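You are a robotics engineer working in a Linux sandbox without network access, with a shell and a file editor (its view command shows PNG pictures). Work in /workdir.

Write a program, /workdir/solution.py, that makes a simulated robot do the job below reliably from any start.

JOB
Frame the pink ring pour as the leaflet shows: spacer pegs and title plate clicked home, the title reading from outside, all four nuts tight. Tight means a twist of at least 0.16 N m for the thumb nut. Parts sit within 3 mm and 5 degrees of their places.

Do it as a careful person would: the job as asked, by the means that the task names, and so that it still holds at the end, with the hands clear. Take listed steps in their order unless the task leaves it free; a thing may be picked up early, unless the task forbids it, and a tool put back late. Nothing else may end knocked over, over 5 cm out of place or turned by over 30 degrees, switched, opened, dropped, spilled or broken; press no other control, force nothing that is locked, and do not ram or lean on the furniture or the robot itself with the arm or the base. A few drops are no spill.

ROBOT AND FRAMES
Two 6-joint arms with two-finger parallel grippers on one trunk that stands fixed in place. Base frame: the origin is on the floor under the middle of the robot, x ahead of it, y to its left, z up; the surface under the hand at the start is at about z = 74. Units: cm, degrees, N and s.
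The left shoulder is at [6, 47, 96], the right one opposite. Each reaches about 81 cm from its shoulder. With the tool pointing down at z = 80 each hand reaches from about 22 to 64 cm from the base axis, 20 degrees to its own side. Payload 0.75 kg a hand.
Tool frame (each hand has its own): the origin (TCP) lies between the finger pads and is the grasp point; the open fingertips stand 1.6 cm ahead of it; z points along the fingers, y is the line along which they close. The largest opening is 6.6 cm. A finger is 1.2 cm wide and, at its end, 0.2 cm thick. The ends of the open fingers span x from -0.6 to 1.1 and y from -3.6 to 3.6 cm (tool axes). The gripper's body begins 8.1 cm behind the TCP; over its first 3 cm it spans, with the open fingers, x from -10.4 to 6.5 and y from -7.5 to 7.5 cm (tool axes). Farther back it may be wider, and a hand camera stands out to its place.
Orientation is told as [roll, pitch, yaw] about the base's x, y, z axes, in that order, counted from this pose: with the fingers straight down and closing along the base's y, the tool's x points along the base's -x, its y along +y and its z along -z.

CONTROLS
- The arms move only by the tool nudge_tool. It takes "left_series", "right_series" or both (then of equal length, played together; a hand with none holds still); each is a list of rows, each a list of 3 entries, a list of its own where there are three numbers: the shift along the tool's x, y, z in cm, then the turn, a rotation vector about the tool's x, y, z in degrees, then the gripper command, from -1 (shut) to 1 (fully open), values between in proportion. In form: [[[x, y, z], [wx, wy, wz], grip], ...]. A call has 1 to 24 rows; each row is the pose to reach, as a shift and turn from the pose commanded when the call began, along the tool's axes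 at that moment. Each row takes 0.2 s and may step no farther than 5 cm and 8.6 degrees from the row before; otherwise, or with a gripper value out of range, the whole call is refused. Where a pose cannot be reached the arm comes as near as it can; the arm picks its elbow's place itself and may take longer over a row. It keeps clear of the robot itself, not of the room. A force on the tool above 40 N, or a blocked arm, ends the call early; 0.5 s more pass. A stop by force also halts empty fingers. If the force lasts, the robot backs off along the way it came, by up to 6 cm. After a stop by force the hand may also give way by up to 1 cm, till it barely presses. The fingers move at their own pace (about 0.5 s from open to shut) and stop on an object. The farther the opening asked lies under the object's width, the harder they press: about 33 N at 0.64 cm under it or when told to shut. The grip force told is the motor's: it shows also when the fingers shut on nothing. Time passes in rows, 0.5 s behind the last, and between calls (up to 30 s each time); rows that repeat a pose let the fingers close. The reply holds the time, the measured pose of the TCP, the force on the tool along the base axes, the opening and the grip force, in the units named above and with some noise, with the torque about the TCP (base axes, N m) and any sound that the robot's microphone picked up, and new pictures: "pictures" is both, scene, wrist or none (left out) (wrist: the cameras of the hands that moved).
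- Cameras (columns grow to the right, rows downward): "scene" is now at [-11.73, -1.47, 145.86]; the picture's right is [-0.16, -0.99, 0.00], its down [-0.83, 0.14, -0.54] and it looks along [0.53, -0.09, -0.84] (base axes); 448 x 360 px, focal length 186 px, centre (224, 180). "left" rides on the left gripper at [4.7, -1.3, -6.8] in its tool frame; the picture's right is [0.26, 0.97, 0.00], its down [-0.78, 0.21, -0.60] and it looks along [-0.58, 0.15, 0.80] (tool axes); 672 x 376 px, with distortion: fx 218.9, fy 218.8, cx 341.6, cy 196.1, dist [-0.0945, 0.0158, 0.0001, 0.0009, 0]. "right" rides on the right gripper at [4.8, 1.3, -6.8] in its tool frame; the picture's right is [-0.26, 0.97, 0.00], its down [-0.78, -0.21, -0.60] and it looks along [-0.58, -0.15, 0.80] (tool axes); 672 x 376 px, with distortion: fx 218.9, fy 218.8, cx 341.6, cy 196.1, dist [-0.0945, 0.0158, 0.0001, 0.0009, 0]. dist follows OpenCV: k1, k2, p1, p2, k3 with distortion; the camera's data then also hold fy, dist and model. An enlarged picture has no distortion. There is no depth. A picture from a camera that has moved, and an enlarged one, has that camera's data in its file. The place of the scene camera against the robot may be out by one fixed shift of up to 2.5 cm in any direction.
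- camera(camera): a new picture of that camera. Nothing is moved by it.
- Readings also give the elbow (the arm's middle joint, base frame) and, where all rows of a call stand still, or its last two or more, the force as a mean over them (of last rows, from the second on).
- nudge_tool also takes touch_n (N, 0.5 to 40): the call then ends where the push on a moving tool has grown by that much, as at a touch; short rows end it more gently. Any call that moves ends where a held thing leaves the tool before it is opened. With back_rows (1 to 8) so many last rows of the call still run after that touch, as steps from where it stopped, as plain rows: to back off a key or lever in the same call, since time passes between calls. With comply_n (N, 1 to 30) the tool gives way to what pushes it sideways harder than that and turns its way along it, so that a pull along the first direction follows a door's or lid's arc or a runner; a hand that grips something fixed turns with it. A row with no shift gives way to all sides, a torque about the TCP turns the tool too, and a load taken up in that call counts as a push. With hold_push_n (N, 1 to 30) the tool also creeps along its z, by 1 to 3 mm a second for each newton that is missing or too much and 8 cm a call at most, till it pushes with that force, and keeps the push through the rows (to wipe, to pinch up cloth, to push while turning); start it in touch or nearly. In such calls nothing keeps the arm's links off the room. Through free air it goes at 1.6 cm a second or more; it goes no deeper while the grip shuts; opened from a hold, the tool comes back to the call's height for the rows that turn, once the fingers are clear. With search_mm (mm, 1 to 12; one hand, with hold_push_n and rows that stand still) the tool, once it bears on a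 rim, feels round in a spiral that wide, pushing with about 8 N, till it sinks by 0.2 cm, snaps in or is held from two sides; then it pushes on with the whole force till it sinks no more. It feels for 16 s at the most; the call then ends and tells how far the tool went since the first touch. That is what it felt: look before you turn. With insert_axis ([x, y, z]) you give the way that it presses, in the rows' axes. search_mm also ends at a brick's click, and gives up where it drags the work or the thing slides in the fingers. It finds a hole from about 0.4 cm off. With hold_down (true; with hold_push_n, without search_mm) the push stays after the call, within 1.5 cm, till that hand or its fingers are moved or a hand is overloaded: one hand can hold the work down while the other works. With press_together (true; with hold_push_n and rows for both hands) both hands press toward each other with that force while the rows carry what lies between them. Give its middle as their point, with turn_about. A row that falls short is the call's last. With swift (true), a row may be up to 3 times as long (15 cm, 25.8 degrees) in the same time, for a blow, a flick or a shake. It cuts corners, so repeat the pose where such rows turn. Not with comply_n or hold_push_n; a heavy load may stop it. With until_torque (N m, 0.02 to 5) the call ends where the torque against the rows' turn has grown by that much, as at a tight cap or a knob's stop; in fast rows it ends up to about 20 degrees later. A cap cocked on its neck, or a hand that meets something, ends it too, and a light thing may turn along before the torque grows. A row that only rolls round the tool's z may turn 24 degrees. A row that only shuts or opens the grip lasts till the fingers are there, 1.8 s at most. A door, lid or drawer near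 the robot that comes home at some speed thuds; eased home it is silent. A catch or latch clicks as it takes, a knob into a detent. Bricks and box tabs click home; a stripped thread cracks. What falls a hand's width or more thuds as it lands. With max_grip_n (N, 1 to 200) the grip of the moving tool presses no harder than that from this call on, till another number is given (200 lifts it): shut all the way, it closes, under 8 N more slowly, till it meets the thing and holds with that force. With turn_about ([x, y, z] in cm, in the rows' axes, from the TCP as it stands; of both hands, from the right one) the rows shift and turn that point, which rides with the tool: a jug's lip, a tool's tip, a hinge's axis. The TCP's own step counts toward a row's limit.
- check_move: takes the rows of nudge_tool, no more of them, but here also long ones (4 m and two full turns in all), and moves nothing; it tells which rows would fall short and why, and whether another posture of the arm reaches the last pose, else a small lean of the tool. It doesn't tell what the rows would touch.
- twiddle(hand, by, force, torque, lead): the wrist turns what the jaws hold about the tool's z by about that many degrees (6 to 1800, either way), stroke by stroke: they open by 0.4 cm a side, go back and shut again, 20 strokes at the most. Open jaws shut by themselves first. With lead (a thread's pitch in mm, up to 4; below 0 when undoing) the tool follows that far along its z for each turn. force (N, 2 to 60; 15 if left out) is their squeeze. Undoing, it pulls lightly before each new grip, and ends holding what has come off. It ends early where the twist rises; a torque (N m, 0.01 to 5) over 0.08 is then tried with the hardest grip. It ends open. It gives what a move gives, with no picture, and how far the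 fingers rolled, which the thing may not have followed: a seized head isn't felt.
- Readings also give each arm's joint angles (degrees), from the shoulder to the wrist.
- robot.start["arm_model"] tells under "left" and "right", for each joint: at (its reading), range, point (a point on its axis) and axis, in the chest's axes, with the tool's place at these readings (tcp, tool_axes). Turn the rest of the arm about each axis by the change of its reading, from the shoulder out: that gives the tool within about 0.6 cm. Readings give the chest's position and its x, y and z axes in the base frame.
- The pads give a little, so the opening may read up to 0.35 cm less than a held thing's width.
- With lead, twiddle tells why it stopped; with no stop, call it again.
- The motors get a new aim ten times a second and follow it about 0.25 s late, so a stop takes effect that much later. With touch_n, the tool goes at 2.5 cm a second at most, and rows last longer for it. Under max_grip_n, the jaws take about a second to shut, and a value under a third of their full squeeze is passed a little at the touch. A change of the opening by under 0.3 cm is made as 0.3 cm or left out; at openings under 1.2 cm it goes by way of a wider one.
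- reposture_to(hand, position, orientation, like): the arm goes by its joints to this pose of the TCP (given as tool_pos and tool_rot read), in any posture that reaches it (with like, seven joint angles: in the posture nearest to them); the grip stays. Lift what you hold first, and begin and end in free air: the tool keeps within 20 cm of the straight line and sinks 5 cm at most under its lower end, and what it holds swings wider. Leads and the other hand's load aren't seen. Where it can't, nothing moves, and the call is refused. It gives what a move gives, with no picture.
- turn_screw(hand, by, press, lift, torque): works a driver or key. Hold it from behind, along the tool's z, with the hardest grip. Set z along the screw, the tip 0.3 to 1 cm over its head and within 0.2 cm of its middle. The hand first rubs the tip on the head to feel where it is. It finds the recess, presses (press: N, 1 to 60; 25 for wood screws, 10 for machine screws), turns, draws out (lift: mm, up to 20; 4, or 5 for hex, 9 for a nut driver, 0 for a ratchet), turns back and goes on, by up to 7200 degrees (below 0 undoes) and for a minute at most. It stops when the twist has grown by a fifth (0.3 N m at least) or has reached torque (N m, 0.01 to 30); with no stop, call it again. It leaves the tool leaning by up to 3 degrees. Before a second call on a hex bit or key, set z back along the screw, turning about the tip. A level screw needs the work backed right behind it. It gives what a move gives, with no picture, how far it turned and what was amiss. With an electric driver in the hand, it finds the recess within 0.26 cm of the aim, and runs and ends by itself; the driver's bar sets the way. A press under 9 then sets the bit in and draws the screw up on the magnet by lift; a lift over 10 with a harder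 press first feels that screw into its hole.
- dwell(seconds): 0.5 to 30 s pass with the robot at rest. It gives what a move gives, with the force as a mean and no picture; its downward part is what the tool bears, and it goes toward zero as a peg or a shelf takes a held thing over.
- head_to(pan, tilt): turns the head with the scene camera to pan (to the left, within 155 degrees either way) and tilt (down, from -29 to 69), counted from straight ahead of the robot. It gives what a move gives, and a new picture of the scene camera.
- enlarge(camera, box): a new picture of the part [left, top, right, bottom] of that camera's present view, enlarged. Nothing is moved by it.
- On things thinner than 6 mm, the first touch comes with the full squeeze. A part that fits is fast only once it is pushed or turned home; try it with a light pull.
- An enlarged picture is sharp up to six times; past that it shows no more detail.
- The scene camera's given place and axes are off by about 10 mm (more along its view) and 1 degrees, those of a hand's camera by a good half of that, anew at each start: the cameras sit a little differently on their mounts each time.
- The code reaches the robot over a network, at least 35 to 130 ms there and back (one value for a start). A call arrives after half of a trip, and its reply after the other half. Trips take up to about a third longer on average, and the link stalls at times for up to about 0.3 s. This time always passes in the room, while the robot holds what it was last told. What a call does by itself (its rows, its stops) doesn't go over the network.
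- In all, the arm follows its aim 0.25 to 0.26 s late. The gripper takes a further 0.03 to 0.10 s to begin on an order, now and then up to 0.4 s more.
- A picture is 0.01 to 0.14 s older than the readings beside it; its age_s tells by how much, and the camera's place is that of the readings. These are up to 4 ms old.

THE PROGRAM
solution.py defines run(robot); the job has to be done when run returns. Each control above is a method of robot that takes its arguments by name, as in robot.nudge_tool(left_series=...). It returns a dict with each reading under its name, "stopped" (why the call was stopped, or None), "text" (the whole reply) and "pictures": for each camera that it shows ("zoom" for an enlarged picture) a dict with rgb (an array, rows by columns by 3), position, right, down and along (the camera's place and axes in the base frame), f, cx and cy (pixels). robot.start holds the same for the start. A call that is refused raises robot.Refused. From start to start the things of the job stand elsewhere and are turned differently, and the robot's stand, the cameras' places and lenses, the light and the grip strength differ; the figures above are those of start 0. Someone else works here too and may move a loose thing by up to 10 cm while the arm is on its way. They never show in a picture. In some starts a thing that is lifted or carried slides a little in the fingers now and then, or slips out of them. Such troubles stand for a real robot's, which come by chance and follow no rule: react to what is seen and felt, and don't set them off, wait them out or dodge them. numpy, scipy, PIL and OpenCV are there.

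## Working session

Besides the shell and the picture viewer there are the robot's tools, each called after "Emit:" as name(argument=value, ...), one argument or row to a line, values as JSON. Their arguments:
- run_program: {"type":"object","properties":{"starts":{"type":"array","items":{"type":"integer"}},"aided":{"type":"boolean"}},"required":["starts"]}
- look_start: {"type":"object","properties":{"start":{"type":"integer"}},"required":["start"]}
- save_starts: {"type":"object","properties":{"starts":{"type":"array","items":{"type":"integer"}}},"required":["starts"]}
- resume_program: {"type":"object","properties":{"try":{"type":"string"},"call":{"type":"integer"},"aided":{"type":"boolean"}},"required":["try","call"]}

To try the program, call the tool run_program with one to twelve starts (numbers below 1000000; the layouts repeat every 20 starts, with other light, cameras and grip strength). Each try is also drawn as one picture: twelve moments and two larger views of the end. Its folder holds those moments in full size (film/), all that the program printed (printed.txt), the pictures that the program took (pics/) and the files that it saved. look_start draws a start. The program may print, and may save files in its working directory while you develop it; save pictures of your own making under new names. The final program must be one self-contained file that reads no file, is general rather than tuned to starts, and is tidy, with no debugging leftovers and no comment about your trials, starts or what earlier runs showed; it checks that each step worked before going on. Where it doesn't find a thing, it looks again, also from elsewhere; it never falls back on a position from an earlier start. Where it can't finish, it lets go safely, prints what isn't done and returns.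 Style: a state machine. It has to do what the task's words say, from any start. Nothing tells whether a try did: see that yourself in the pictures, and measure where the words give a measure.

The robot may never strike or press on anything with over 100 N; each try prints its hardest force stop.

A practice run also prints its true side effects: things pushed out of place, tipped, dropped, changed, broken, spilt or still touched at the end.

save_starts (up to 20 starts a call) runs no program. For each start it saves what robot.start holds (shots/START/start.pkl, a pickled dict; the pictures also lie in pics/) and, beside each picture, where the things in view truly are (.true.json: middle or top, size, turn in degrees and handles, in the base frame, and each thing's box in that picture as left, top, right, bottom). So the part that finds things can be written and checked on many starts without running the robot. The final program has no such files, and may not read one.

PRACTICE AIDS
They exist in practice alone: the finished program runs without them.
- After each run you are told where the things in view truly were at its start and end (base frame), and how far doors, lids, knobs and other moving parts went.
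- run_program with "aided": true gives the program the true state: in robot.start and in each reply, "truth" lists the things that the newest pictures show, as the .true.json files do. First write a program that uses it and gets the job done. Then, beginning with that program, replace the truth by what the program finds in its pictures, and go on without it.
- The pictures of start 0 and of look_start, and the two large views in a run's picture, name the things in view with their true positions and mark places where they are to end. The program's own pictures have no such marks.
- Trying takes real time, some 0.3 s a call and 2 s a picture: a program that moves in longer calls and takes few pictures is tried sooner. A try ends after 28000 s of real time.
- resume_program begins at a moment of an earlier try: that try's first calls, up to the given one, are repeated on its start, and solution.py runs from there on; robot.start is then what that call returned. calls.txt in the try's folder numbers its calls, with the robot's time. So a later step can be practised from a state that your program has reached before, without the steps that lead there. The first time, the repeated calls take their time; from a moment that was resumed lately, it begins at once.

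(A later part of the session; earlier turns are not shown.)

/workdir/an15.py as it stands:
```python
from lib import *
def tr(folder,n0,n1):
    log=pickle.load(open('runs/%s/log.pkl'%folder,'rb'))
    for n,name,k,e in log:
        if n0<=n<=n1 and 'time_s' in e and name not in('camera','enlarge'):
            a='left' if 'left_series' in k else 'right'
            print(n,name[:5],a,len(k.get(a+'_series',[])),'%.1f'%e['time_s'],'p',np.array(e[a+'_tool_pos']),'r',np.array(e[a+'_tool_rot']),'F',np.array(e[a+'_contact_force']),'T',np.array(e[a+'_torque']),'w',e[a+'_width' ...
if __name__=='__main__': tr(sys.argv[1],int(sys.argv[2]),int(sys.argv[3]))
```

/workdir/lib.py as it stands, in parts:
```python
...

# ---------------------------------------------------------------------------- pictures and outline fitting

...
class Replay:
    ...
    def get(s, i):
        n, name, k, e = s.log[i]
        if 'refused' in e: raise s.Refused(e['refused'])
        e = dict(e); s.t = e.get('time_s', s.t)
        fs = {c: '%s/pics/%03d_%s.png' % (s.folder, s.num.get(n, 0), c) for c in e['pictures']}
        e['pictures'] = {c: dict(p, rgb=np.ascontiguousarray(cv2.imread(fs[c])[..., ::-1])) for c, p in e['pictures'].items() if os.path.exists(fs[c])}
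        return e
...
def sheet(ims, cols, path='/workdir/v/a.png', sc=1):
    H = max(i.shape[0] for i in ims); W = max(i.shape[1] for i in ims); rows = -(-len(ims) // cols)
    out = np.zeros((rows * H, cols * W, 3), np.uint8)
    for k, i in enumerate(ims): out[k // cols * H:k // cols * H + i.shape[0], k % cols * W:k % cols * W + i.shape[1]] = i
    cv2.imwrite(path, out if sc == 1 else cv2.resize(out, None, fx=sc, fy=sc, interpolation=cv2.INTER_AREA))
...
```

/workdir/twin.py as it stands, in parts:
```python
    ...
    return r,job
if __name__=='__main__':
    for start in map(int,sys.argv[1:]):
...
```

View /workdir/runs/035_start37/film.png

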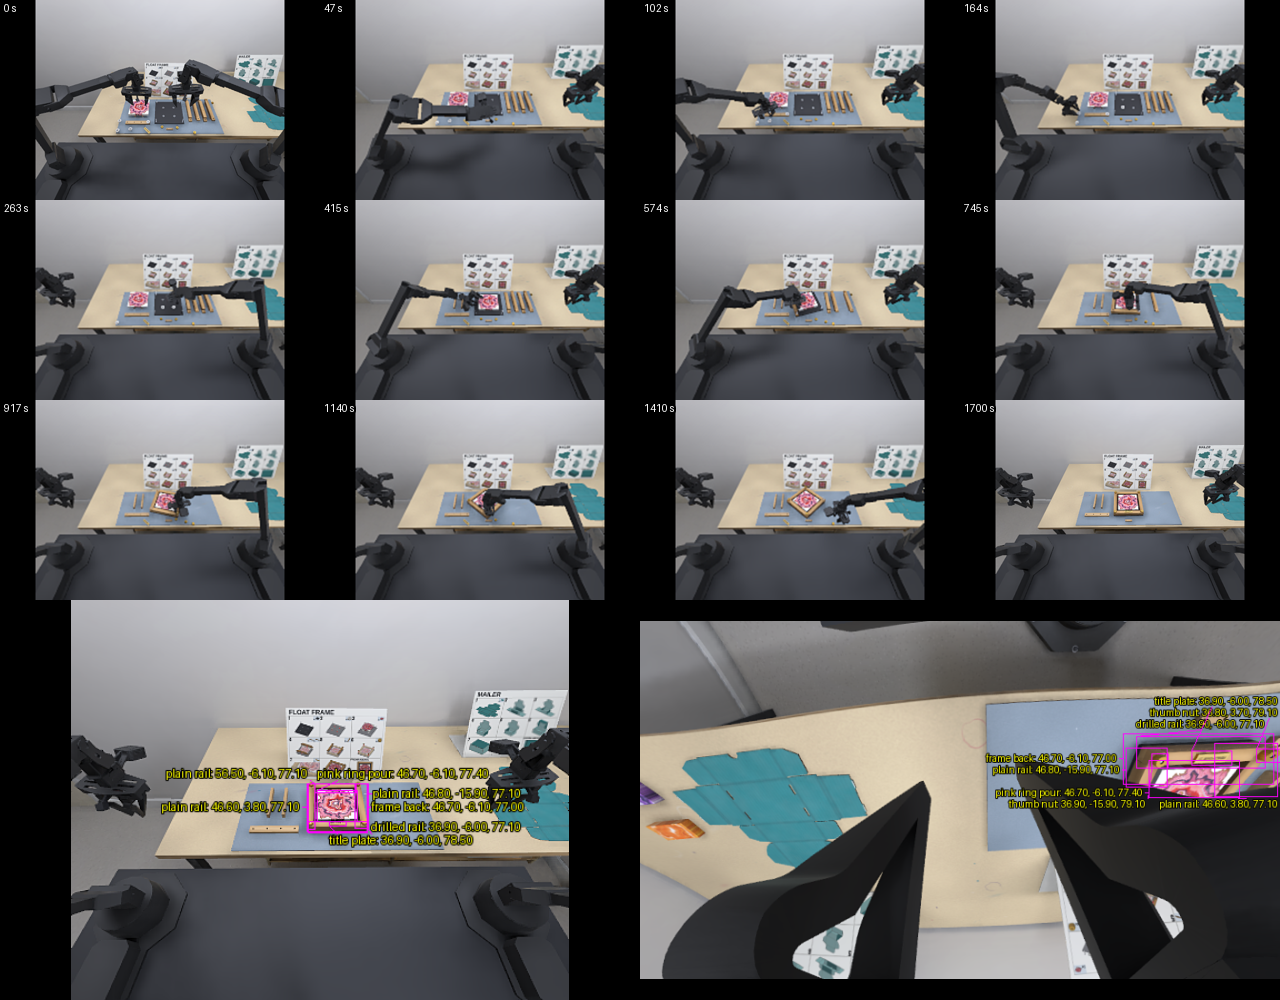

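```bash
cd /workdir; head -70 runs/035_start38/out.txt | cut -c1-230
```

```text
== #0 0s prepare
  learned left 9 offsets [ 0.3  -0.03  0.09 -1.94 -0.79 -0.54] back [52.17  9.32 75.7   0.12  0.  ]
  learned right 9 offsets [ 0.33 -0.11  0.04 -0.77 -1.04 -0.77] back [52.01  9.07 75.75 -0.01  0.  ]
== #50 86s survey
  watch #51 True [51.97  9.07 75.75  0.01  0.  ] 0.0s
  survey 1.8s picture [54.9 32.6 -0. ]; upper rail [ 53.9 -23.7  -0.1]; drilled rail [ 53.9 -18.1  -0. ]; upper rail [ 53.9 -12.5  -0. ]; lower rail [53.9 -6.9 -0. ]; spacer peg [46.2 43.5 -0.1]; spacer peg [39.4 42.7 -0.1]; space
== #54 86s choose
  plan 0.4s back [51.97  9.07 75.75  0.01  0.  ] seat 2 stay True
== #54 86s take
  examine spacer peg #57 q 0.94 [37.61 30.99 76.12 -0.52  0.13] (was [37.99 31.35 76.15 -0.13  0.  ]) 0.2s
take: the fingers missed the spacer peg
== #62 99s recover
== #65 103s survey
  watch #67 True [51.97  9.07 75.75  0.01  0.  ] 0.0s
  survey 1.9s picture [54.9 32.6 -0. ]; upper rail [ 53.9 -23.7  -0.1]; drilled rail [ 53.9 -18.1  -0. ]; upper rail [ 53.9 -12.5  -0. ]; lower rail [53.9 -6.9 -0. ]; spacer peg [46.2 43.5 -0.1]; spacer peg [39.  48.  -0.1]; space
== #70 106s choose
  plan 0.4s back [51.97  9.07 75.75  0.01  0.  ] seat 2 stay True
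== #70 106s take
  examine spacer peg #73 q 0.89 [36.4  23.65 76.01 -2.36 32.37] (was [36.77 24.16 76.15 -0.14  0.  ]) 0.2s
  examine spacer peg #76 q 1.00 [36.37 23.68 76.02 -2.45 32.16] (was [36.4  23.65 76.01 -2.36 32.37]) 0.2s
  grasp left #81 tip [36.33 23.99 75.51] miss [-0.07  0.   -0.01] rot [ 0.07  0.1  -0.12] F [-0.4  0.5  2.4] w 2.45
== #82 125s insert
  watch #86 True [51.96  9.07 75.75  0.01  0.  ] 0.0s
  locate #86 [51.95  9.04 75.77  0.    0.06] d [-0.01 -0.03  0.02 -0.03 -0.05 -0.  ]
  held #86 True [   0.38   -0.03    0.95 -104.12 -134.5     3.89] w 2.45
    bring #87 h 1.81 -> 1.93 F [ 6.8 -4.7 -1.5]
  lineup 0.94 #94 tip [47.9  13.18 76.88] miss [-0.02  0.   -0.2 ] rot [ 0.15 -0.19  0.15] F [-1.2  1.8  2. ] w 2.45
    bring #95 h 0.75 -> 0.77 F [-1.2  1.9  3.1]
    rub #96 r 0.22 tip [47.96 13.17 76.54] F [-3.5  3.   6.8]
    #99 149s nudge_tool: heard: snap
== #102 154s verify
  watch #104 True [51.98  9.04 75.75  0.04  0.  ] 0.0s
  locate #104 [51.96  9.03 75.76  0.09  0.04] d [-0.02 -0.01  0.01  0.02 -0.04  0.06]
  examine spacer peg #105 q 0.98 [47.69 13.25 76.66 -0.08  2.58] (was [47.7  13.27 76.56  0.09  0.04]) 0.2s
  measured #105 spacer peg [-0.01 -0.03  0.11 -0.17  2.54] fast True
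== #105 154s choose
  plan 0.4s back [51.98  9.04 75.75  0.04  0.  ] seat 3 stay True
== #105 154s take
  examine spacer peg #108 q 1.00 [45.69 43.23 76.09 -1.21  0.13] (was [46.21 43.54 76.15 -0.14  0.  ]) 0.2s
  grasp left #115 tip [45.79 43.12 75.47] miss [ 0.09 -0.1   0.06] rot [-0.42 -0.27 -0.25] F [-1.8  0.1  1.7] w 2.45
== #116 170s insert
  watch #120 True [51.98  9.04 75.75  0.    0.  ] 0.0s
  locate #120 [51.98  9.01 75.79 -0.05  0.02] d [ 0.   -0.02  0.04  0.01  0.02 -0.05]
  held #120 True [   0.22   -0.06    0.99  -86.92 -149.73    7.06] w 2.45
    bring #121 h 1.73 -> 1.81 F [-3.3  2.3  1.8]
  lineup 1.09 #123 tip [47.83  4.74 77.07] miss [ 0.02 -0.02  0.05] rot [ 0.26 -0.28 -0.31] F [-1.2  1.2  1.6] w 2.45
    bring #124 h 0.75 -> 0.91 F [-1.2  1.4  2.1]
    rub #125 r 0.22 tip [47.83  4.79 76.5 ] F [-5.   4.5  5.1]
    #128 190s nudge_tool: heard: snap
== #131 194s verify
  watch #133 True [51.98  9.06 75.75 -0.03  0.  ] 0.0s
  locate #133 [51.97  9.03 75.77 -0.01  0.05] d [-0.01 -0.03  0.02  0.03 -0.03  0.02]
  examine spacer peg #134 q 0.56 [47.5   4.96 76.7   1.22 22.24] (was [47.71  4.78 76.56 -0.01  0.05]) 0.2s
  measured #134 spacer peg [-0.22  0.18  0.13  1.24 22.23] fast True
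== #134 194s take
  examine spacer peg #137 q 1.00 [47.69  4.8  76.61  1.02  0.28] (was [47.5   4.96 76.7   1.22 22.24]) 0.2s
  grasp left #144 tip [47.76  4.84 76.06] miss [0.02 0.09 0.21] rot [0.47 0.03 0.43] F [-5.4  6.   3.3] w 2.45
== #145 209s insert
  watch #149 True [52.76  9.43 75.75  0.97  0.  ] 0.3s
  locate #149 [52.76  9.43 75.75  0.97  0.  ] d [0. 0. 0. 0. 0. 0.]
  held #149 True [   0.12   -0.06    1.05  -62.76 -152.56    8.31] w 2.45
    bring #150 h 1.35 -> 1.03 F [-6.9  5.6 -0.5]
  lineup 1.03 #153 tip [48.7   5.14 77.01] miss [ 0.06  0.01 -0.32] rot [ 0.05 -0.04 -0.07] F [-0.8 -0.8 -2.2] w 2.45
    bring #154 h 0.75 -> 0.77 F [ 0.1 -0.8 -0.6]
    rub #155 r 0.22 tip [48.91  5.59 76.16] F [-6.8  6.1  0.7]
== #164 238s verify
  watch #166 True [53.05  9.84 75.75  0.91  0.  ] 0.0s
  locate #166 [53.07  9.82 75.75  1.02  0.03] d [ 0.01 -0.02  0.01 -0.   -0.03  0.11]
  examine spacer peg #167 q 0.89 [48.86  5.53 76.61  0.88  0.3 ] (was [48.9   5.5  76.55  1.02  0.03]) 0.2s
  measured #167 spacer peg [-0.03  0.03  0.05 -0.14  0.27] fast False
```

View /workdir/runs/035_start38/film.png

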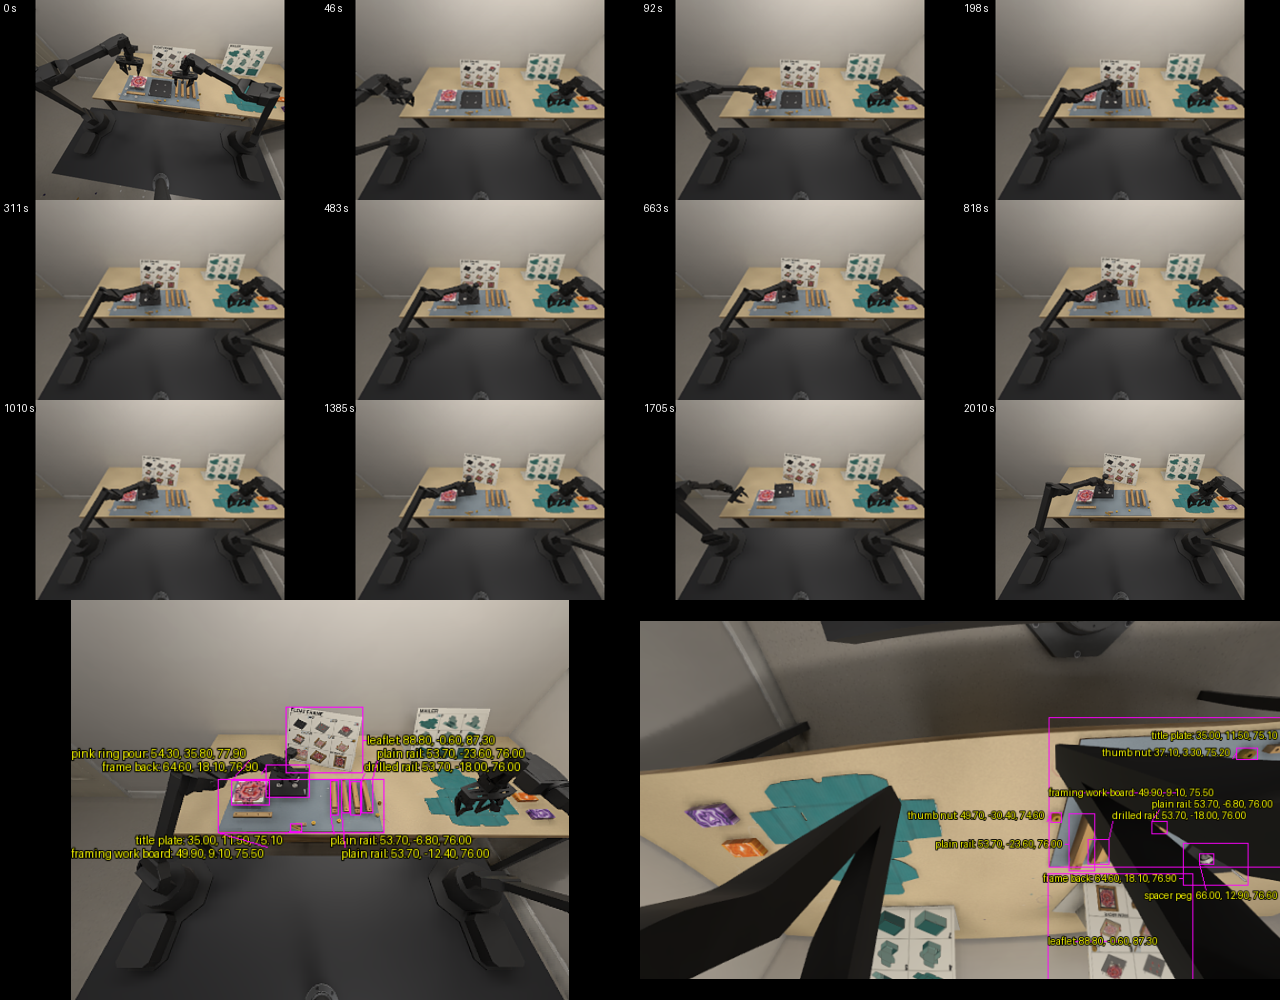

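```bash
cd /workdir; cat > seg.sh <<'EOF'
#!/bin/bash
# seg.sh folder n0 n1 : part of a log
awk -v a=$2 -v b=$3 '/^== #/{n=substr($2,2)+0} n>=a&&n<=b' runs/$1/out.txt | cut -c1-${4:-190}
EOF
chmod +x seg.sh; ./seg.sh 035_start26 296 335; echo ......; ./seg.sh 035_start26 472 490;  echo ......; ./seg.sh 035_start26 600 612
```

```text
== #300 470s choose
  plan 0.2s back [51.26 -7.8  75.8   0.29  0.  ] seat 5 stay True
== #300 470s take
  examine drilled rail #302 q 0.94 [ 46.16 -35.2   74.68   1.36   0.21] (was [ 46.12 -35.25  74.64   1.37   0.46]) 0.0s
  grasp right #308 tip [ 43.57 -35.31  76.42] miss [-0.09 -0.05  0.02] rot [ 0.13  0.3  -0.09] F [-2.4 -1.5  2.1] w 2.38
== #309 483s insert
    #310 485s nudge_tool: stopped in row 4 (right hand): the held thing left the tool; the commanded pose is now the measured one
insert: the right arm was stopped: stopped in row 4 (right hand): the held thing left the tool; the commanded pose is now the measured one
== #310 485s recover
== #311 485s verify
  watch #314 True [51.27 -7.78 75.8   0.28  0.  ] 0.0s
  locate #314 [51.26 -7.77 75.73  0.24  0.31] d [-0.01  0.01 -0.07 -0.24 -0.19 -0.04]
  measured #314 drilled rail None fast False
== #314 489s verify
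  watch #317 True [51.27 -7.78 75.8   0.27  0.  ] 0.0s
  locate #317 [51.27 -7.8  75.73  0.15  0.23] d [-0.   -0.02 -0.07 -0.1  -0.21 -0.12]
  measured #317 drilled rail None fast False
verify: the drilled rail is not on its seat
== #317 493s recover
== #318 494s survey
  watch #320 True [51.28 -7.78 75.8   0.28  0.  ] 0.0s
  survey 1.6s upper rail [ 53.2 -40.8  -0.1]; upper rail [ 53.2 -29.6  -0. ]; lower rail [ 48.4 -24.   -3.6]; drilled rail [ 45.1 -34.8   0. ]; thumb nut [ 44.6 -48.4  -0.2]; thumb nut [ 35.
== #323 498s choose
  plan 0.2s back [51.28 -7.78 75.8   0.28  0.  ] seat 5 stay True
== #323 498s take
  examine drilled rail #325 q 0.93 [ 45.16 -34.8   74.69  -0.09   0.35] (was [ 45.11 -34.79  74.66   0.04   0.53]) 0.0s
  grasp right #333 tip [ 40.71 -34.88  76.21] miss [ 0.05 -0.09 -0.04] rot [-0.43 -0.39 -0.07] F [-0.4 -0.2  2.4] w 2.34
== #334 516s insert
  watch #338 True [51.27 -7.77 75.8   0.3   0.  ] 0.0s
  locate #338 [51.18 -7.79 75.85  0.26  0.32] d [-0.08 -0.01  0.05 -0.32  0.01 -0.04]
  held #338 True [  -3.97    0.11    3.52   -1.56 -175.39    0.14] w 2.34
    bring #339 h 4.72 -> 4.67 F [ 6.5  6.9 -2.6]
  lineup 4.01 #344 tip [ 41.44 -12.17  81.46] miss [ 0.01  0.01 -0.1 ] rot [ 0.1   0.01 -0.01] F [0.1 0.  1.5] w 2.34
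    rub #345 r 0.35 tip [ 41.44 -12.16  81.08] F [0.9 0.4 0.6]
    rub #346 r 0.35 tip [ 41.44 -12.29  80.73] F [-4.  -4.2  1.8]
    rub #347 r 0.35 tip [ 41.38 -12.21  80.32] F [-0.9 -1.4  0.7]
    feel_down #347 until 3.10 -> 2.87 F [-0.9 -1.4  0.7]
    feel_down #354 until 0.15 -> 0.15 F [1.7 0.2 1.2]
......
== #472 701s insert
    #473 703s nudge_tool: stopped in row 5 (right hand): the held thing left the tool; the commanded pose is now the measured one
insert: the right arm was stopped: stopped in row 5 (right hand): the held thing left the tool; the commanded pose is now the measured one
== #473 703s recover
== #474 704s verify
  watch #477 True [ 50.43  -9.52  75.8  -89.5    0.  ] 0.0s
  locate #477 [ 50.51  -9.56  75.9  -89.3    0.24] d [ 0.04  0.08  0.1  -0.14  0.2   0.2 ]
  measured #477 lower rail None fast False
== #477 706s verify
  watch #480 True [ 50.43  -9.52  75.8  -89.51   0.  ] 0.0s
  locate #480 [ 50.41  -9.55  75.98 -89.41   0.11] d [ 0.03 -0.02  0.18 -0.08  0.07  0.09]
  measured #480 lower rail None fast False
verify: the lower rail is not on its seat
== #480 710s recover
== #481 712s survey
  watch #483 True [ 50.42  -9.53  75.8  -89.55   0.  ] 0.0s
  survey 1.7s upper rail [ 53.2 -40.8  -0.1]; lower rail [ 47.1 -24.4   1.4]; upper rail [ 53.2 -29.6  -0.1]; thumb nut [ 44.6 -48.4  -0.2]; thumb nut [ 49.4 -48.5  -0.2]; thumb nut [ 34.6 -
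== #486 715s choose
  plan 0.9s back [ 50.42  -9.53  75.8  -89.55   0.  ] seat 6 stay True
== #486 715s take
  examine lower rail #488 q 0.92 [ 47.12 -24.45  74.71   1.22   0.33] (was [ 47.09 -24.45  74.68   1.35   0.54]) 0.0s
  grasp right #493 tip [ 42.64 -24.54  76.51] miss [0.02 0.   0.05] rot [ 0.02  0.14 -0.03] F [0.9 0.9 5.7] w 2.34
......
== #600 881s insert
    #601 882s nudge_tool: stopped in row 1 (right hand): the held thing left the tool; the commanded pose is now the measured one
insert: the right arm was stopped: stopped in row 1 (right hand): the held thing left the tool; the commanded pose is now the measured one
== #601 882s recover
== #605 887s verify
  watch #608 True [ 49.01 -11.42  75.8  179.44   0.  ] 0.1s
  locate #608 [ 49.01 -11.39  75.85 179.62   0.08] d [ 0.01 -0.04  0.05  0.06  0.05  0.18]
  measured #608 upper rail None fast False
== #608 890s verify
  watch #611 True [ 49.01 -11.42  75.8  179.43   0.  ] 0.1s
  locate #611 [ 49.07 -11.35  75.89 179.34   0.14] d [-0.06 -0.07  0.09 -0.06  0.13 -0.08]
  measured #611 upper rail None fast False
verify: the upper rail is not on its seat
== #611 894s recover
stopped
END steps 74 setbacks 7 t 894 filled 8
```

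```bash
cd /workdir; ./seg.sh 035_start30 575 720
```

```text
== #576 917s insert
  watch #580 True [ 44.05 -14.3   75.65 179.03   0.  ] 0.1s
  locate #580 [ 43.97 -14.29  75.8  179.59   0.55] d [ 0.08 -0.01  0.15 -0.2  -0.51  0.57]
  held #580 True [  -0.      0.04    0.54   68.65 -166.13   -0.16] w 1.82
    bring #581 h 1.73 -> 1.74 F [0.  0.9 1.1]
  lineup 1.19 #585 tip [34.19 -4.7  80.05] miss [ 0.01 -0.03 -0.07] rot [-0.12 -0.07 -0.27] F [-0.1  0.1  1.2] w 1.82
    bring #586 h 0.45 -> 0.61 F [0.2 1.4 2.7]
== #589 936s verify
  watch #591 True [ 44.   -14.33  75.65 179.37   0.  ] 0.1s
  locate #591 [ 44.14 -14.32  75.71 179.63   0.42] d [-0.14 -0.01  0.06  0.26 -0.34  0.26]
  examine thumb nut #592 q 0.88 [ 34.34  -4.55  80.18 179.53   0.77] (was [ 34.43  -4.44  79.72 179.63   0.42]) 0.1s
  measured #592 thumb nut [ 0.09  0.11  0.46 -0.1   0.75] fast False
== #592 936s fasten
    roll #601 -138 j6 -138 z 80.58 w 3.55 
    centre #603 h 0.46 nut [34.24 -4.57 79.72] moved [-0.1  -0.03] miss [-0.05  0.05] over 0.49 True
    roll #605 138 j6 137 z 80.56 w 1.88 
    roll #607 -138 j6 -137 z 80.58 w 3.58 
    centre #608 h 0.39 nut [34.19 -4.67 79.72] moved [-0.05 -0.1 ] miss [-0.05 -0.04] over 0.46 True
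    roll #610 138 j6 137 z 80.54 w 1.86 
    roll #612 -138 j6 -137 z 80.57 w 3.56 
    centre #613 h 0.31 nut [34.14 -4.68 79.72] moved [-0.04 -0.01] miss [-0.07 -0.05] over 0.45 True
    roll #615 138 j6 137 z 80.53 w 1.75 
    roll #617 -138 j6 -137 z 80.58 w 3.55 
    centre #618 h 0.23 nut [34.2  -4.65 79.72] moved [0.05 0.03] miss [ 0.01 -0.06] over 0.46 True
    roll #620 138 j6 137 z 80.53 w 1.75 
    roll #622 -138 j6 -137 z 80.56 w 3.55 
    centre #623 h 0.16 nut [34.13 -4.69 79.72] moved [-0.06 -0.04] miss [-0.02 -0.  ] over 0.44 True
    roll #625 138 j6 137 z 80.51 w 1.75 
    roll #627 -138 j6 -137 z 80.55 w 3.55 
    centre #628 h 0.13 nut [34.16 -4.67 79.72] moved [0.02 0.02] miss [-0.   -0.09] over 0.43 True
    roll #630 138 j6 137 z 80.54 w 1.75 
    roll #632 -138 j6 -137 z 80.56 w 3.55 
    centre #634 h 0.13 nut [34.1  -4.73 79.72] moved [-0.06 -0.06] miss [-0.09 -0.1 ] over 0.43 True
    roll #636 138 j6 137 z 80.54 w 1.75 
    roll #638 -138 j6 -137 z 80.59 w 3.55 
    centre #639 h 0.13 nut [34.05 -4.79 79.72] moved [-0.05 -0.05] miss [-0.04 -0.05] over 0.47 True
    roll #641 138 j6 137 z 80.56 w 1.75 
    roll #643 -138 j6 -137 z 80.60 w 3.55 
    centre #644 h 0.13 nut [34.06 -4.77 79.72] moved [0.02 0.02] miss [-0.04 -0.08] over 0.48 True
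    #646 1057s nudge_tool: stopped in row 3 (right hand): the torque grew by the amount asked; the commanded pose is now the measured one
    roll #646 138 j6 -113 z 80.59 w 1.75 stopped in row 3 (right hand): the torque grew by the amount asked; the commanded pose is now the measured one
    #649 1063s nudge_tool: stopped in row 12 (right hand): the held thing left the tool; the commanded pose is now the measured one
fasten: the right arm was stopped: stopped in row 12 (right hand): the held thing left the tool; the commanded pose is now the measured one
== #649 1063s recover
== #653 1068s verify
  watch #656 True [ 43.61 -14.12  75.65 179.63   0.  ] 0.1s
  locate #656 [  43.56  -14.07   75.68 -179.79    0.38] d [ 0.05 -0.05  0.03 -0.28  0.26  0.58]
  examine thumb nut #657 q 1.00 [  33.8    -4.29   79.6  -179.58    0.68] (was [  33.7    -4.32   79.69 -179.79    0.38]) 0.1s
  measured #657 thumb nut [-0.09 -0.03 -0.09  0.22  0.75] fast False
== #657 1072s fasten
    centre #665 h -0.09 nut [33.78 -4.3  79.69] moved [-0.01 -0.01] miss [ 0.1  -0.01] over 0.38 True
    #667 1084s nudge_tool: stopped in row 4 (right hand): the torque grew by the amount asked; the commanded pose is now the measured one
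    roll #667 138 j6 32 z 80.48 w 1.78 stopped in row 4 (right hand): the torque grew by the amount asked; the commanded pose is now the measured one
    #670 1088s nudge_tool: stopped in row 4 (right hand): the torque grew by the amount asked; the commanded pose is now the measured one
    roll #670 101 j6 37 z 80.48 w 1.78 stopped in row 4 (right hand): the torque grew by the amount asked; the commanded pose is now the measured one
== #673 1092s verify
  watch #676 True [ 43.57 -14.1   75.65 179.69   0.  ] 0.1s
  locate #676 [  43.55  -14.08   75.7  -179.74    0.39] d [ 0.03 -0.02  0.05 -0.21  0.33  0.57]
  examine thumb nut #677 q 1.00 [  33.77   -4.31   79.61 -179.73    0.71] (was [  33.68   -4.34   79.68 -179.74    0.39]) 0.1s
  measured #677 thumb nut [-0.09 -0.03 -0.07  0.01  0.32] fast True
== #677 1095s choose
  plan 0.5s back [ 43.57 -14.1   75.65 179.69   0.  ] seat 10 stay True
== #677 1095s take
  examine thumb nut #680 q 0.95 [ 34.93 -43.99  75.66  -0.97   1.07] (was [ 34.34 -43.42  75.75   0.18   0.  ]) 0.1s
  examine thumb nut #683 q 0.96 [ 34.97 -43.98  75.65  -1.55   1.67] (was [ 34.93 -43.99  75.66  -0.97   1.07]) 0.1s
  grasp right #689 tip [ 34.79 -44.01  74.78] miss [0.05 0.01 0.09] rot [-0.01  0.18 -0.13] F [ 0.3 -0.8  4.1] w 1.75
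== #690 1113s insert
  watch #694 True [ 43.59 -14.06  75.65 179.92   0.  ] 0.1s
  locate #694 [ 43.62 -14.03  75.75 179.8    0.59] d [-0.03 -0.03  0.1   0.37  0.46 -0.13]
  held #694 True [   0.07    0.05    0.73   22.99 -177.92   -0.81] w 1.75
    bring #695 h 1.83 -> 1.69 F [ 9.5  2.3 -2.5]
  lineup 1.37 #697 tip [ 53.28 -23.94  80.39] miss [0.04 0.03 0.13] rot [ 0.07 -0.1   0.1 ] F [ 0.  -0.6  0.8] w 1.75
    bring #698 h 0.45 -> 0.64 F [0.3 0.2 5.5]
== #701 1132s verify
  watch #703 True [ 43.52 -14.11  75.65 179.47   0.  ] 0.1s
  locate #703 [ 43.72 -14.07  75.7  179.76   0.2 ] d [-0.21 -0.04  0.05  0.16  0.12  0.3 ]
  examine thumb nut #704 q 0.91 [ 53.39 -24.01  80.13 179.84   0.83] (was [ 53.47 -23.9   79.75 179.76   0.2 ]) 0.1s
  measured #704 thumb nut [0.08 0.11 0.38 0.08 0.76] fast False
== #704 1132s fasten
    roll #713 -138 j6 -137 z 80.55 w 3.55 
    centre #715 h 0.38 nut [ 53.3  -24.    79.75] moved [-0.1   0.01] miss [0.15 0.09] over 0.40 True
    roll #717 138 j6 137 z 80.49 w 1.88 
    roll #719 -138 j6 -137 z 80.53 w 3.58 
    centre #720 h 0.30 nut [ 53.1  -24.19  79.75] moved [-0.19 -0.19] miss [-0.06  0.04] over 0.38 True
    roll #722 138 j6 137 z 80.50 w 1.87 
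    roll #724 -138 j6 -137 z 80.58 w 3.58 
    centre #726 h 0.23 nut [ 53.08 -24.24  79.75] moved [-0.02 -0.05] miss [0.1  0.07] over 0.43 True
    roll #728 138 j6 137 z 80.53 w 1.75 
    roll #730 -138 j6 -137 z 80.54 w 3.55 
    centre #731 h 0.15 nut [ 53.01 -24.31  79.75] moved [-0.07 -0.07] miss [-0.04  0.04] over 0.39 True
    roll #733 138 j6 137 z 80.52 w 1.75 
    roll #735 -138 j6 -137 z 80.57 w 3.55 
    centre #736 h 0.13 nut [ 53.02 -24.3   79.75] moved [0.01 0.01] miss [-0.07 -0.03] over 0.42 True
    roll #738 138 j6 137 z 80.52 w 1.75 
    roll #740 -138 j6 -137 z 80.53 w 3.55 
    centre #742 h 0.13 nut [ 53.01 -24.39  79.75] moved [-0.01 -0.09] miss [ 0.04 -0.01] over 0.42 True
    roll #744 138 j6 138 z 80.54 w 1.75 
    roll #746 -138 j6 -137 z 80.56 w 3.55 
    centre #748 h 0.13 nut [ 53.07 -24.37  79.75] moved [0.05 0.02] miss [-0.1  -0.09] over 0.41 True
    roll #750 138 j6 137 z 80.55 w 1.75 
    roll #752 -138 j6 -137 z 80.58 w 3.55 
    centre #754 h 0.13 nut [ 52.98 -24.5   79.75] moved [-0.08 -0.12] miss [-0.01 -0.07] over 0.45 True
    #756 1252s nudge_tool: stopped in row 24 (right hand): the torque grew by the amount asked; the commanded pose is now the measured one
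    roll #756 138 j6 122 z 80.56 w 1.75 stopped in row 24 (right hand): the torque grew by the amount asked; the commanded pose is now the measured one
    roll #758 60 j6 60 z 80.54 w 3.55 
    #760 1261s nudge_tool: stopped in row 16 (right hand): the held thing left the tool; the commanded pose is now the measured one
fasten: the right arm was stopped: stopped in row 16 (right hand): the held thing left the tool; the commanded pose is now the measured one
```

```bash
cd /workdir; python3 an15.py 035_start30 644 671 | cut -c1-190; python3 an15.py 035_start30 754 761 | cut -c1-190; echo; for d in runs/035_start*; do grep -h "roll #" $d/out.txt | awk -v d=$d '$3!=138&&$3!=-138&&$3!=60{printf "%s %s->%s %s; ", $2,$3-70,$5,($10=="stopped"?"ok":"NO")} END{print d}'; done
```

```text
645 nudge right 2 1055.2 p [34.43 -4.8  80.74] r [  -1.7   -2.7 -169.4] F [0.5 2.5 0.1] T [-0.13  0.03  0.02] w 1.76 32.7
646 nudge right 24 1056.6 p [34.45 -4.83 80.73] r [ -0.5  -3.1 166.6] F [1.8 2.7 0.3] T [-0.05  0.03 -0.27] w 1.75 33.3
647 nudge right 2 1057.8 p [34.5  -4.77 80.71] r [ -0.7  -3.  166.9] F [1.9 3.2 0. ] T [-0.06  0.05 -0.07] w 3.55 0.0
648 nudge right 2 1059.0 p [34.5  -4.8  80.71] r [ -0.6  -2.9 167. ] F [ 1.1  1.9 -0.3] T [ 0.04  0.07 -0.11] w 1.75 33.2
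649 nudge right 24 1062.9 p [35.16 -5.38 80.74] r [  1.2  -2.4 134.5] F [ 1.5 -0.6  1.1] T [ 0.01 -0.03  0.09] w 0.0 22.8
650 nudge right 2 1063.9 p [35.22 -5.32 80.74] r [  1.   -2.4 134.3] F [ 2.2  3.6 -0.6] T [-0.06  0.08 -0.02] w 0.8 0.1
651 nudge right 8 1066.1 p [35.42 -4.96 87.5 ] r [ -0.3  -2.7 134.7] F [ 1.   1.1 -2. ] T [ 0.03  0.05 -0.01] w 0.8 0.0
652 repos right 0 1066.9 p [35.43 -4.95 87.54] r [ -0.3  -2.7 134.7] F [-1.1 -0.5 -2.7] T [ 0.09 -0.02  0.01] w 0.8 0.1
653 repos right 0 1067.6 p [35.44 -4.95 87.57] r [ -0.4  -2.7 134.7] F [ 0.7  1.9 -2. ] T [ 0.06 -0.05 -0.05] w 0.8 0.1
654 nudge right 17 1071.7 p [34.62 -4.61 86.66] r [ 3.  -0.4 56.5] F [ 0.5 -0.4  1.3] T [ 0.06 -0.06  0.09] w 0.8 0.0
658 nudge right 8 1074.6 p [34.24 -4.43 83.08] r [ 2.9 -0.4 54.1] F [1.1 0.6 1.9] T [-0.05  0.09  0.05] w 3.6 0.0
659 nudge right 3 1075.8 p [34.15 -4.34 82.57] r [ 2.9 -0.4 54.1] F [1.5 0.7 1.2] T [-0.04  0.09  0.02] w 3.6 0.0
660 nudge right 3 1077.0 p [34.18 -4.29 81.52] r [ 2.9 -0.3 54.1] F [0.8 0.1 2.4] T [-0.08  0.06  0.02] w 3.6 0.1
661 nudge right 3 1078.2 p [34.18 -4.3  81.15] r [ 2.9 -0.4 54.1] F [0.7 0.2 2.5] T [-0.07  0.04  0.01] w 3.6 0.2
662 nudge right 3 1079.3 p [33.99 -4.55 80.69] r [ 2.8  0.5 54.1] F [-1.  -3.1  2.2] T [ 0.06 -0.02  0.03] w 3.6 0.1
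663 nudge right 3 1080.5 p [34.08 -4.43 80.61] r [ 2.7  0.2 54. ] F [-0.8 -2.2  1.9] T [-0.04 -0.01  0.  ] w 3.6 0.0
664 nudge right 1 1081.3 p [34.  -4.4 80.6] r [ 2.9  0.1 53.9] F [-3.3 -2.5  0.3] T [-0.09  0.04 -0.03] w 3.6 0.0
666 nudge right 2 1082.6 p [34.12 -4.41 80.61] r [ 2.7  0.1 54. ] F [-1.4 -2.7  0. ] T [0.11 0.11 0.03] w 1.87 33.2
667 nudge right 12 1084.3 p [34.35 -4.35 80.61] r [ 2.5  1.  22. ] F [1.4 2.1 1.4] T [-0.11  0.06 -0.28] w 1.78 32.7
668 nudge right 2 1085.5 p [34.39 -4.43 80.61] r [ 2.2  1.  22.6] F [-1.1 -2.1  0.1] T [ 0.04 -0.04 -0.07] w 3.56 0.0
669 nudge right 2 1086.7 p [34.37 -4.38 80.61] r [ 2.3  0.9 22.7] F [0.2 0.5 0.1] T [ 0.01  0.07 -0.12] w 1.78 32.7
670 nudge right 24 1088.0 p [34.39 -4.4  80.61] r [ 2.2  1.2 17.1] F [2.6 3.3 1.1] T [-0.08  0.12 -0.09] w 1.78 32.9
671 nudge right 2 1089.2 p [34.41 -4.47 80.61] r [ 2.   1.2 17.3] F [-1.5 -2.3  0. ] T [ 0.09 -0.02 -0.04] w 3.58 0.0
754 nudge right 2 1242.1 p [ 53.21 -24.65  80.73] r [ -0.7  -2.3 161.1] F [-2.5 -1.  -0.7] T [-0.01  0.09 -0.1 ] w 3.55 0.0
755 nudge right 2 1243.3 p [ 53.24 -24.68  80.72] r [ -0.6  -2.2 161.1] F [-0.5 -0.3  0.3] T [0.16 0.11 0.02] w 1.78 33.0
756 nudge right 24 1251.9 p [ 53.17 -24.51  80.68] r [ -2.    1.2 -98.1] F [ 1.3  0.6 -0.6] T [ 0.01 -0.04 -0.3 ] w 1.75 32.9
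757 nudge right 2 1253.1 p [ 53.17 -24.53  80.67] r [ -2.    1.1 -97.4] F [2.  0.8 0.1] T [ 0.    0.07 -0.05] w 3.55 0.0
758 nudge right 3 1254.3 p [ 53.1  -24.52  80.67] r [  0.    2.5 -36.6] F [-0.8 -0.6  0.5] T [-0.04  0.01 -0.04] w 3.55 0.0
759 nudge right 2 1255.5 p [ 53.08 -24.52  80.67] r [ -0.1   2.5 -36.2] F [-4.  -2.4 -0.8] T [ 0.1  -0.1  -0.08] w 1.88 32.9
760 nudge right 24 1260.6 p [ 52.78 -23.64  80.78] r [ -1.7   2.1 -79.2] F [0.5 3.  1. ] T [0.05 0.12 0.08] w 0.0 25.6
761 nudge right 2 1261.8 p [ 52.79 -23.66  80.78] r [ -1.7   2.  -79.4] F [1.2 0.9 0. ] T [ 0.    0.05 -0.06] w 0.8 0.2

#625 -31->-12 ok; #742 -23->-12 ok; #827 -8->4 ok; #966 -49->-35 ok; runs/035_start20
#661 -16->6 ok; #783 6->22 ok; #934 31->49 ok; #1094 -6->8 ok; runs/035_start21
runs/035_start22
#638 15->26 ok; #771 -24->-4 ok; #860 -41->29 NO; #894 17->20 ok; #1068 -32->-16 ok; runs/035_start24
#613 1->45 ok; #804 -21->-9 ok; #987 -20->35 ok; runs/035_start25
runs/035_start26
#666 -12->10 ok; #805 -49->-36 ok; #893 -22->-7 ok; #1029 -34->-20 ok; runs/035_start29
#533 -32->-9 ok; #670 31->37 ok; #782 2->41 ok; runs/035_start30
#621 60->78 ok; #783 5->22 ok; #868 -44->-32 ok; #1106 -3->12 ok; runs/035_start34
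#582 22->40 ok; #852 -35->-19 ok; #1035 -13->0 ok; runs/035_start35
#625 -18->3 ok; #750 -24->-14 ok; #854 -7->13 ok; #979 -29->-17 ok; runs/035_start37
runs/035_start38
```

```bash
cd /workdir; ./seg.sh 035_start30 835 880 | grep -v "roll #"; echo .....; ./seg.sh 035_start25 640 680 | grep -v "roll #"; echo .....;  ./seg.sh 035_start35 1060 1100 | grep -v "roll #"
```

```text
== #841 1358s insert
  watch #845 True [47.85 -9.35 75.65 60.72  0.  ] 0.1s
  locate #845 [47.89 -9.32 75.63 60.64  0.09] d [ 0.04 -0.02 -0.02 -0.09  0.02 -0.08]
  held #845 True [  -0.06    0.04    0.69   68.75 -165.51   -1.13] w 1.76
    bring #846 h 2.04 -> 2.09 F [ 8.9  4.4 -1.7]
  lineup 1.36 #850 tip [ 51.36 -22.8   80.09] miss [-0.02  0.04 -0.01] rot [ 0.7  -0.02  0.24] F [-2.  -0.4  1.4] w 1.76
    bring #851 h 0.45 -> 0.85 F [-3.7 -0.5  6.5]
    rub #852 r 0.25 tip [ 51.7  -22.68  79.59] F [-6.5 -2.   6.7]
== #855 1384s verify
  watch #857 True [47.85 -9.35 75.65 60.72  0.  ] 0.1s
  locate #857 [47.98 -9.35 75.7  60.77  0.11] d [ 0.06 -0.11  0.05 -0.04 -0.1   0.04]
  examine thumb nut #858 q 0.29 [ 52.07 -23.05  79.22  60.52  13.37] (was [ 51.74 -22.69  79.69  60.77   0.11]) 0.2s
  measured #858 thumb nut None fast False
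== #858 1384s verify
  watch #862 True [47.85 -9.35 75.65 60.74  0.  ] 0.1s
  locate #862 [47.88 -9.33 75.66 60.88  0.17] d [ 0.03 -0.01  0.01 -0.13 -0.12  0.14]
  examine thumb nut #863 q 0.26 [ 52.51 -23.96  78.88  55.99  31.44] (was [ 51.66 -22.66  79.66  60.88   0.17]) 0.1s
  measured #863 thumb nut None fast False
== #863 1392s verify
  watch #866 True [47.85 -9.35 75.65 60.73  0.  ] 0.1s
  locate #866 [47.96 -9.31 75.6  60.7   0.17] d [ 0.09 -0.07 -0.06 -0.04  0.16 -0.02]
  examine thumb nut #867 q 0.38 [ 53.68 -22.84  79.43  59.96  19.33] (was [ 51.71 -22.64  79.63  60.7    0.17]) 0.1s
  measured #867 thumb nut None fast False
verify: the thumb nut is not on its seat
== #867 1396s recover
== #868 1397s survey
  watch #870 True [47.86 -9.35 75.65 60.74  0.  ] 0.1s
  survey 0.7s title plate [ 30.9 -19.8 178. ]
== #873 1400s choose
== #873 1400s search
  watch #874 True [47.86 -9.35 75.65 60.72  0.  ] 0.1s
  survey 0.7s title plate [ 30.9 -19.8 178. ]
.....
== #646 1028s verify
  watch #648 True [ 52.57  -3.47  75.76 179.88   0.  ] 0.1s
  locate #648 [  52.59   -3.4    75.71 -179.78    0.29] d [-0.02 -0.07 -0.05  0.13 -0.26  0.34]
  examine thumb nut #649 q 0.42 [  42.5     5.73   80.1  -175.58   16.81] (was [  42.77    6.37   79.73 -179.78    0.29]) 0.2s
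  measured #649 thumb nut None fast False
== #649 1028s verify
  watch #653 True [ 52.57  -3.47  75.76 179.88   0.  ] 0.1s
  locate #653 [  52.55   -3.42   75.83 -179.95    0.11] d [ 0.02 -0.05  0.07  0.11 -0.01  0.17]
  examine thumb nut #654 q 0.49 [  42.98    5.52   79.59 -179.72   23.89] (was [  42.74    6.38   79.82 -179.95    0.11]) 0.1s
  measured #654 thumb nut None fast False
== #654 1035s verify
  watch #657 True [ 52.56  -3.47  75.76 179.88   0.  ] 0.1s
  locate #657 [  52.58   -3.4    75.79 -179.79    0.36] d [-0.01 -0.07  0.03  0.02  0.36  0.33]
  examine thumb nut #658 q 0.42 [ 42.48   5.34  80.47 179.32  10.38] (was [  42.72    6.36   79.73 -179.79    0.36]) 0.1s
  measured #658 thumb nut None fast False
verify: the thumb nut is not on its seat
== #658 1039s recover
== #659 1041s survey
  watch #661 True [ 52.59  -3.46  75.76 179.98   0.  ] 0.1s
  survey 0.6s thumb nut [ 61.2 -32.4  -0.5]; thumb nut [36.1 -4.6 -0.5]; title plate [43.3 24.7 88.4]
== #664 1045s choose
  plan 0.7s back [50.11  0.54 75.76 89.65  0.  ] seat 10 stay False
== #664 1045s make_room
  watch #665 True [ 52.59  -3.45  75.76 179.98   0.  ] 0.1s
  survey 0.7s thumb nut [ 61.2 -32.4  -0.5]; thumb nut [36.3 -4.6 -0.5]; title plate [43.3 24.7 88.4]
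== #668 1045s turn_frame
  grip 0.2s left [ 9.8  -6.    1.75] n 29/45
  watch #671 True [ 52.56  -3.47  75.76 179.9    0.  ] 0.1s
  locate #671 [  52.59   -3.41   75.78 -179.84    0.32] d [-0.03 -0.06  0.02  0.12  0.3   0.27]
  grasp left #677 tip [42.76  2.57 77.36] miss [-0.    0.   -0.01] rot [-0.35  0.53  0.15] F [-5.3  5.9  2. ] w 2.31
  watch #680 True [ 52.25  -2.95  75.76 178.62   0.  ] 0.1s
    lead #680 True want [ 52.8   -2.13  75.76 179.98   0.  ] w 2.34 F [ 10.  -13.1  -5.8]
  watch #682 True [ 52.19  -0.47  75.76 177.28   0.  ] 0.1s
    lead #682 True want [ 53.22   0.52  75.76 179.98   0.  ] w 2.34 F [  7.2 -12.6  -5.2]
  watch #684 True [ 53.34   2.69  75.76 178.5    0.  ] 0.1s
    lead #684 True want [ 53.65   3.16  75.76 179.98   0.  ] w 2.37 F [  5.6 -12.   -6.4]
  watch #686 True [ 54.17   5.21  75.76 176.46   0.  ] 0.1s
    lead #686 True want [ 53.96   5.15  75.76 176.06   0.  ] w 2.40 F [ 3.9 -7.2 -5.1]
  watch #688 True [ 55.98   6.74  75.76 166.46   0.  ] 0.4s
    lead #688 False want [ 53.96   5.15  75.76 160.35   0.  ] w 2.34 F [-7.5  4.4 -1.6]
  watch #692 True [ 55.93   6.76  75.76 166.57   0.  ] 0.1s
.....
== #1073 1674s verify
  watch #1075 True [ 50.67  -8.32  75.74 -28.28   0.  ] 0.1s
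  locate #1075 [ 50.68  -8.29  75.76 -28.27   0.15] d [-0.01  0.03  0.02 -0.1   0.11  0.02]
  examine thumb nut #1076 q 0.32 [ 55.08 -21.91  79.45 -25.88  21.33] (was [ 54.68 -21.56  79.75 -28.27   0.15]) 0.1s
  measured #1076 thumb nut None fast False
== #1076 1674s verify
  watch #1080 True [ 50.67  -8.32  75.74 -28.28   0.  ] 0.1s
  locate #1080 [ 50.64  -8.36  75.79 -28.27   0.04] d [-0.01 -0.05  0.05 -0.02  0.04  0.01]
  examine thumb nut #1081 q 0.31 [ 56.03 -22.38  78.49 -25.16  26.49] (was [ 54.64 -21.63  79.78 -28.27   0.04]) 0.2s
  measured #1081 thumb nut None fast False
== #1081 1681s verify
  watch #1084 True [ 50.67  -8.32  75.74 -28.28   0.  ] 0.1s
  locate #1084 [ 50.62  -8.36  75.73 -28.41   0.09] d [-0.02 -0.07 -0.01 -0.   -0.09 -0.14]
  examine thumb nut #1085 q 0.32 [ 55.19 -22.08  79.65 -31.09  33.12] (was [ 54.57 -21.64  79.74 -28.41   0.09]) 0.1s
  measured #1085 thumb nut None fast False
verify: the thumb nut is not on its seat
== #1085 1686s recover
== #1086 1687s survey
  watch #1088 True [ 50.67  -8.32  75.74 -28.28   0.  ] 0.1s
  survey 0.7s title plate [34.8 13.9  0.2]
== #1091 1691s choose
== #1091 1691s search
  watch #1092 True [ 50.67  -8.31  75.74 -28.28   0.  ] 0.1s
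  survey 0.7s title plate [34.8 13.9  0.2]
```

```bash
cd /workdir; cat > pp.py <<'EOF'
"""pp.py cols scale folder:n[:cam] ... : show the pictures of some calls"""
from lib import *
import functools
@functools.lru_cache(None)
def rp(f): return Replay('runs/'+f)
def pic(folder,n):
    r=rp(folder); i=[e[0] for e in r.log].index(n); ps=r.get(i)['pictures']; im=list(ps.values())[0]['rgb'][...,::-1].copy()
    cv2.putText(im,'%s #%d'%(folder[4:],n),(4,14),0,0.5,(0,255,255),1); return im
if __name__=='__main__':
    ims=[]; 
    for a in sys.argv[3:]:
        f,ns=a.split(':'); ims+=[pic(f,int(n)) for n in ns.split(',')]
    ims=[cv2.resize(i,None,fx=376/i.shape[0],fy=376/i.shape[0],interpolation=cv2.INTER_AREA)[:,:672] for i in ims]
    sheet(ims,int(sys.argv[1]),sc=float(sys.argv[2]))
EOF
./seg.sh 035_start25 625 645; ./seg.sh 035_start35 1045 1072; python3 pp.py 3 0.75 035_start30:845,856,861 035_start25:647,652,648 035_start35:1074,1079,1075
```

```text
== #631 999s insert
  watch #635 True [ 52.56  -3.47  75.76 179.91   0.  ] 0.1s
  locate #635 [ 52.52  -3.46  75.85 179.74   0.16] d [ 0.04 -0.01  0.09  0.12  0.1  -0.16]
  held #635 True [   0.02   -0.01    0.62  -23.66 -177.63    1.66] w 1.86
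    bring #636 h 2.10 -> 1.97 F [ 6.7 -7.6 -1.8]
  lineup 1.27 #641 tip [42.61  6.52 80.1 ] miss [ 0.   -0.02 -0.22] rot [-0.17  0.43  0.03] F [-4.   4.3  0.6] w 1.83
    bring #642 h 0.45 -> 0.94 F [-0.3 -1.   6.2]
    rub #643 r 0.25 tip [42.93  6.22 79.7 ] F [-2.   1.1  5.9]
== #1053 1639s insert
  watch #1057 True [ 50.68  -8.32  75.74 -28.3    0.  ] 0.1s
  locate #1057 [ 50.62  -8.39  75.79 -28.16   0.09] d [-0.02 -0.09  0.06 -0.08 -0.05  0.14]
  held #1057 True [   0.04   -0.07    0.76   46.53 -173.32   -0.85] w 1.85
    bring #1058 h 2.03 -> 2.08 F [ 5.2  2.4 -1.1]
  lineup 1.03 #1068 tip [ 54.62 -21.66  80.  ] miss [ 0.19  0.04 -0.33] rot [ 0.1  -0.47  0.11] F [0.8 0.  0.7] w 1.85
    bring #1069 h 0.45 -> 0.79 F [1.  0.  6.2]
    rub #1070 r 0.25 tip [ 54.89 -21.38  79.7 ] F [4.5 1.2 8.5]
```

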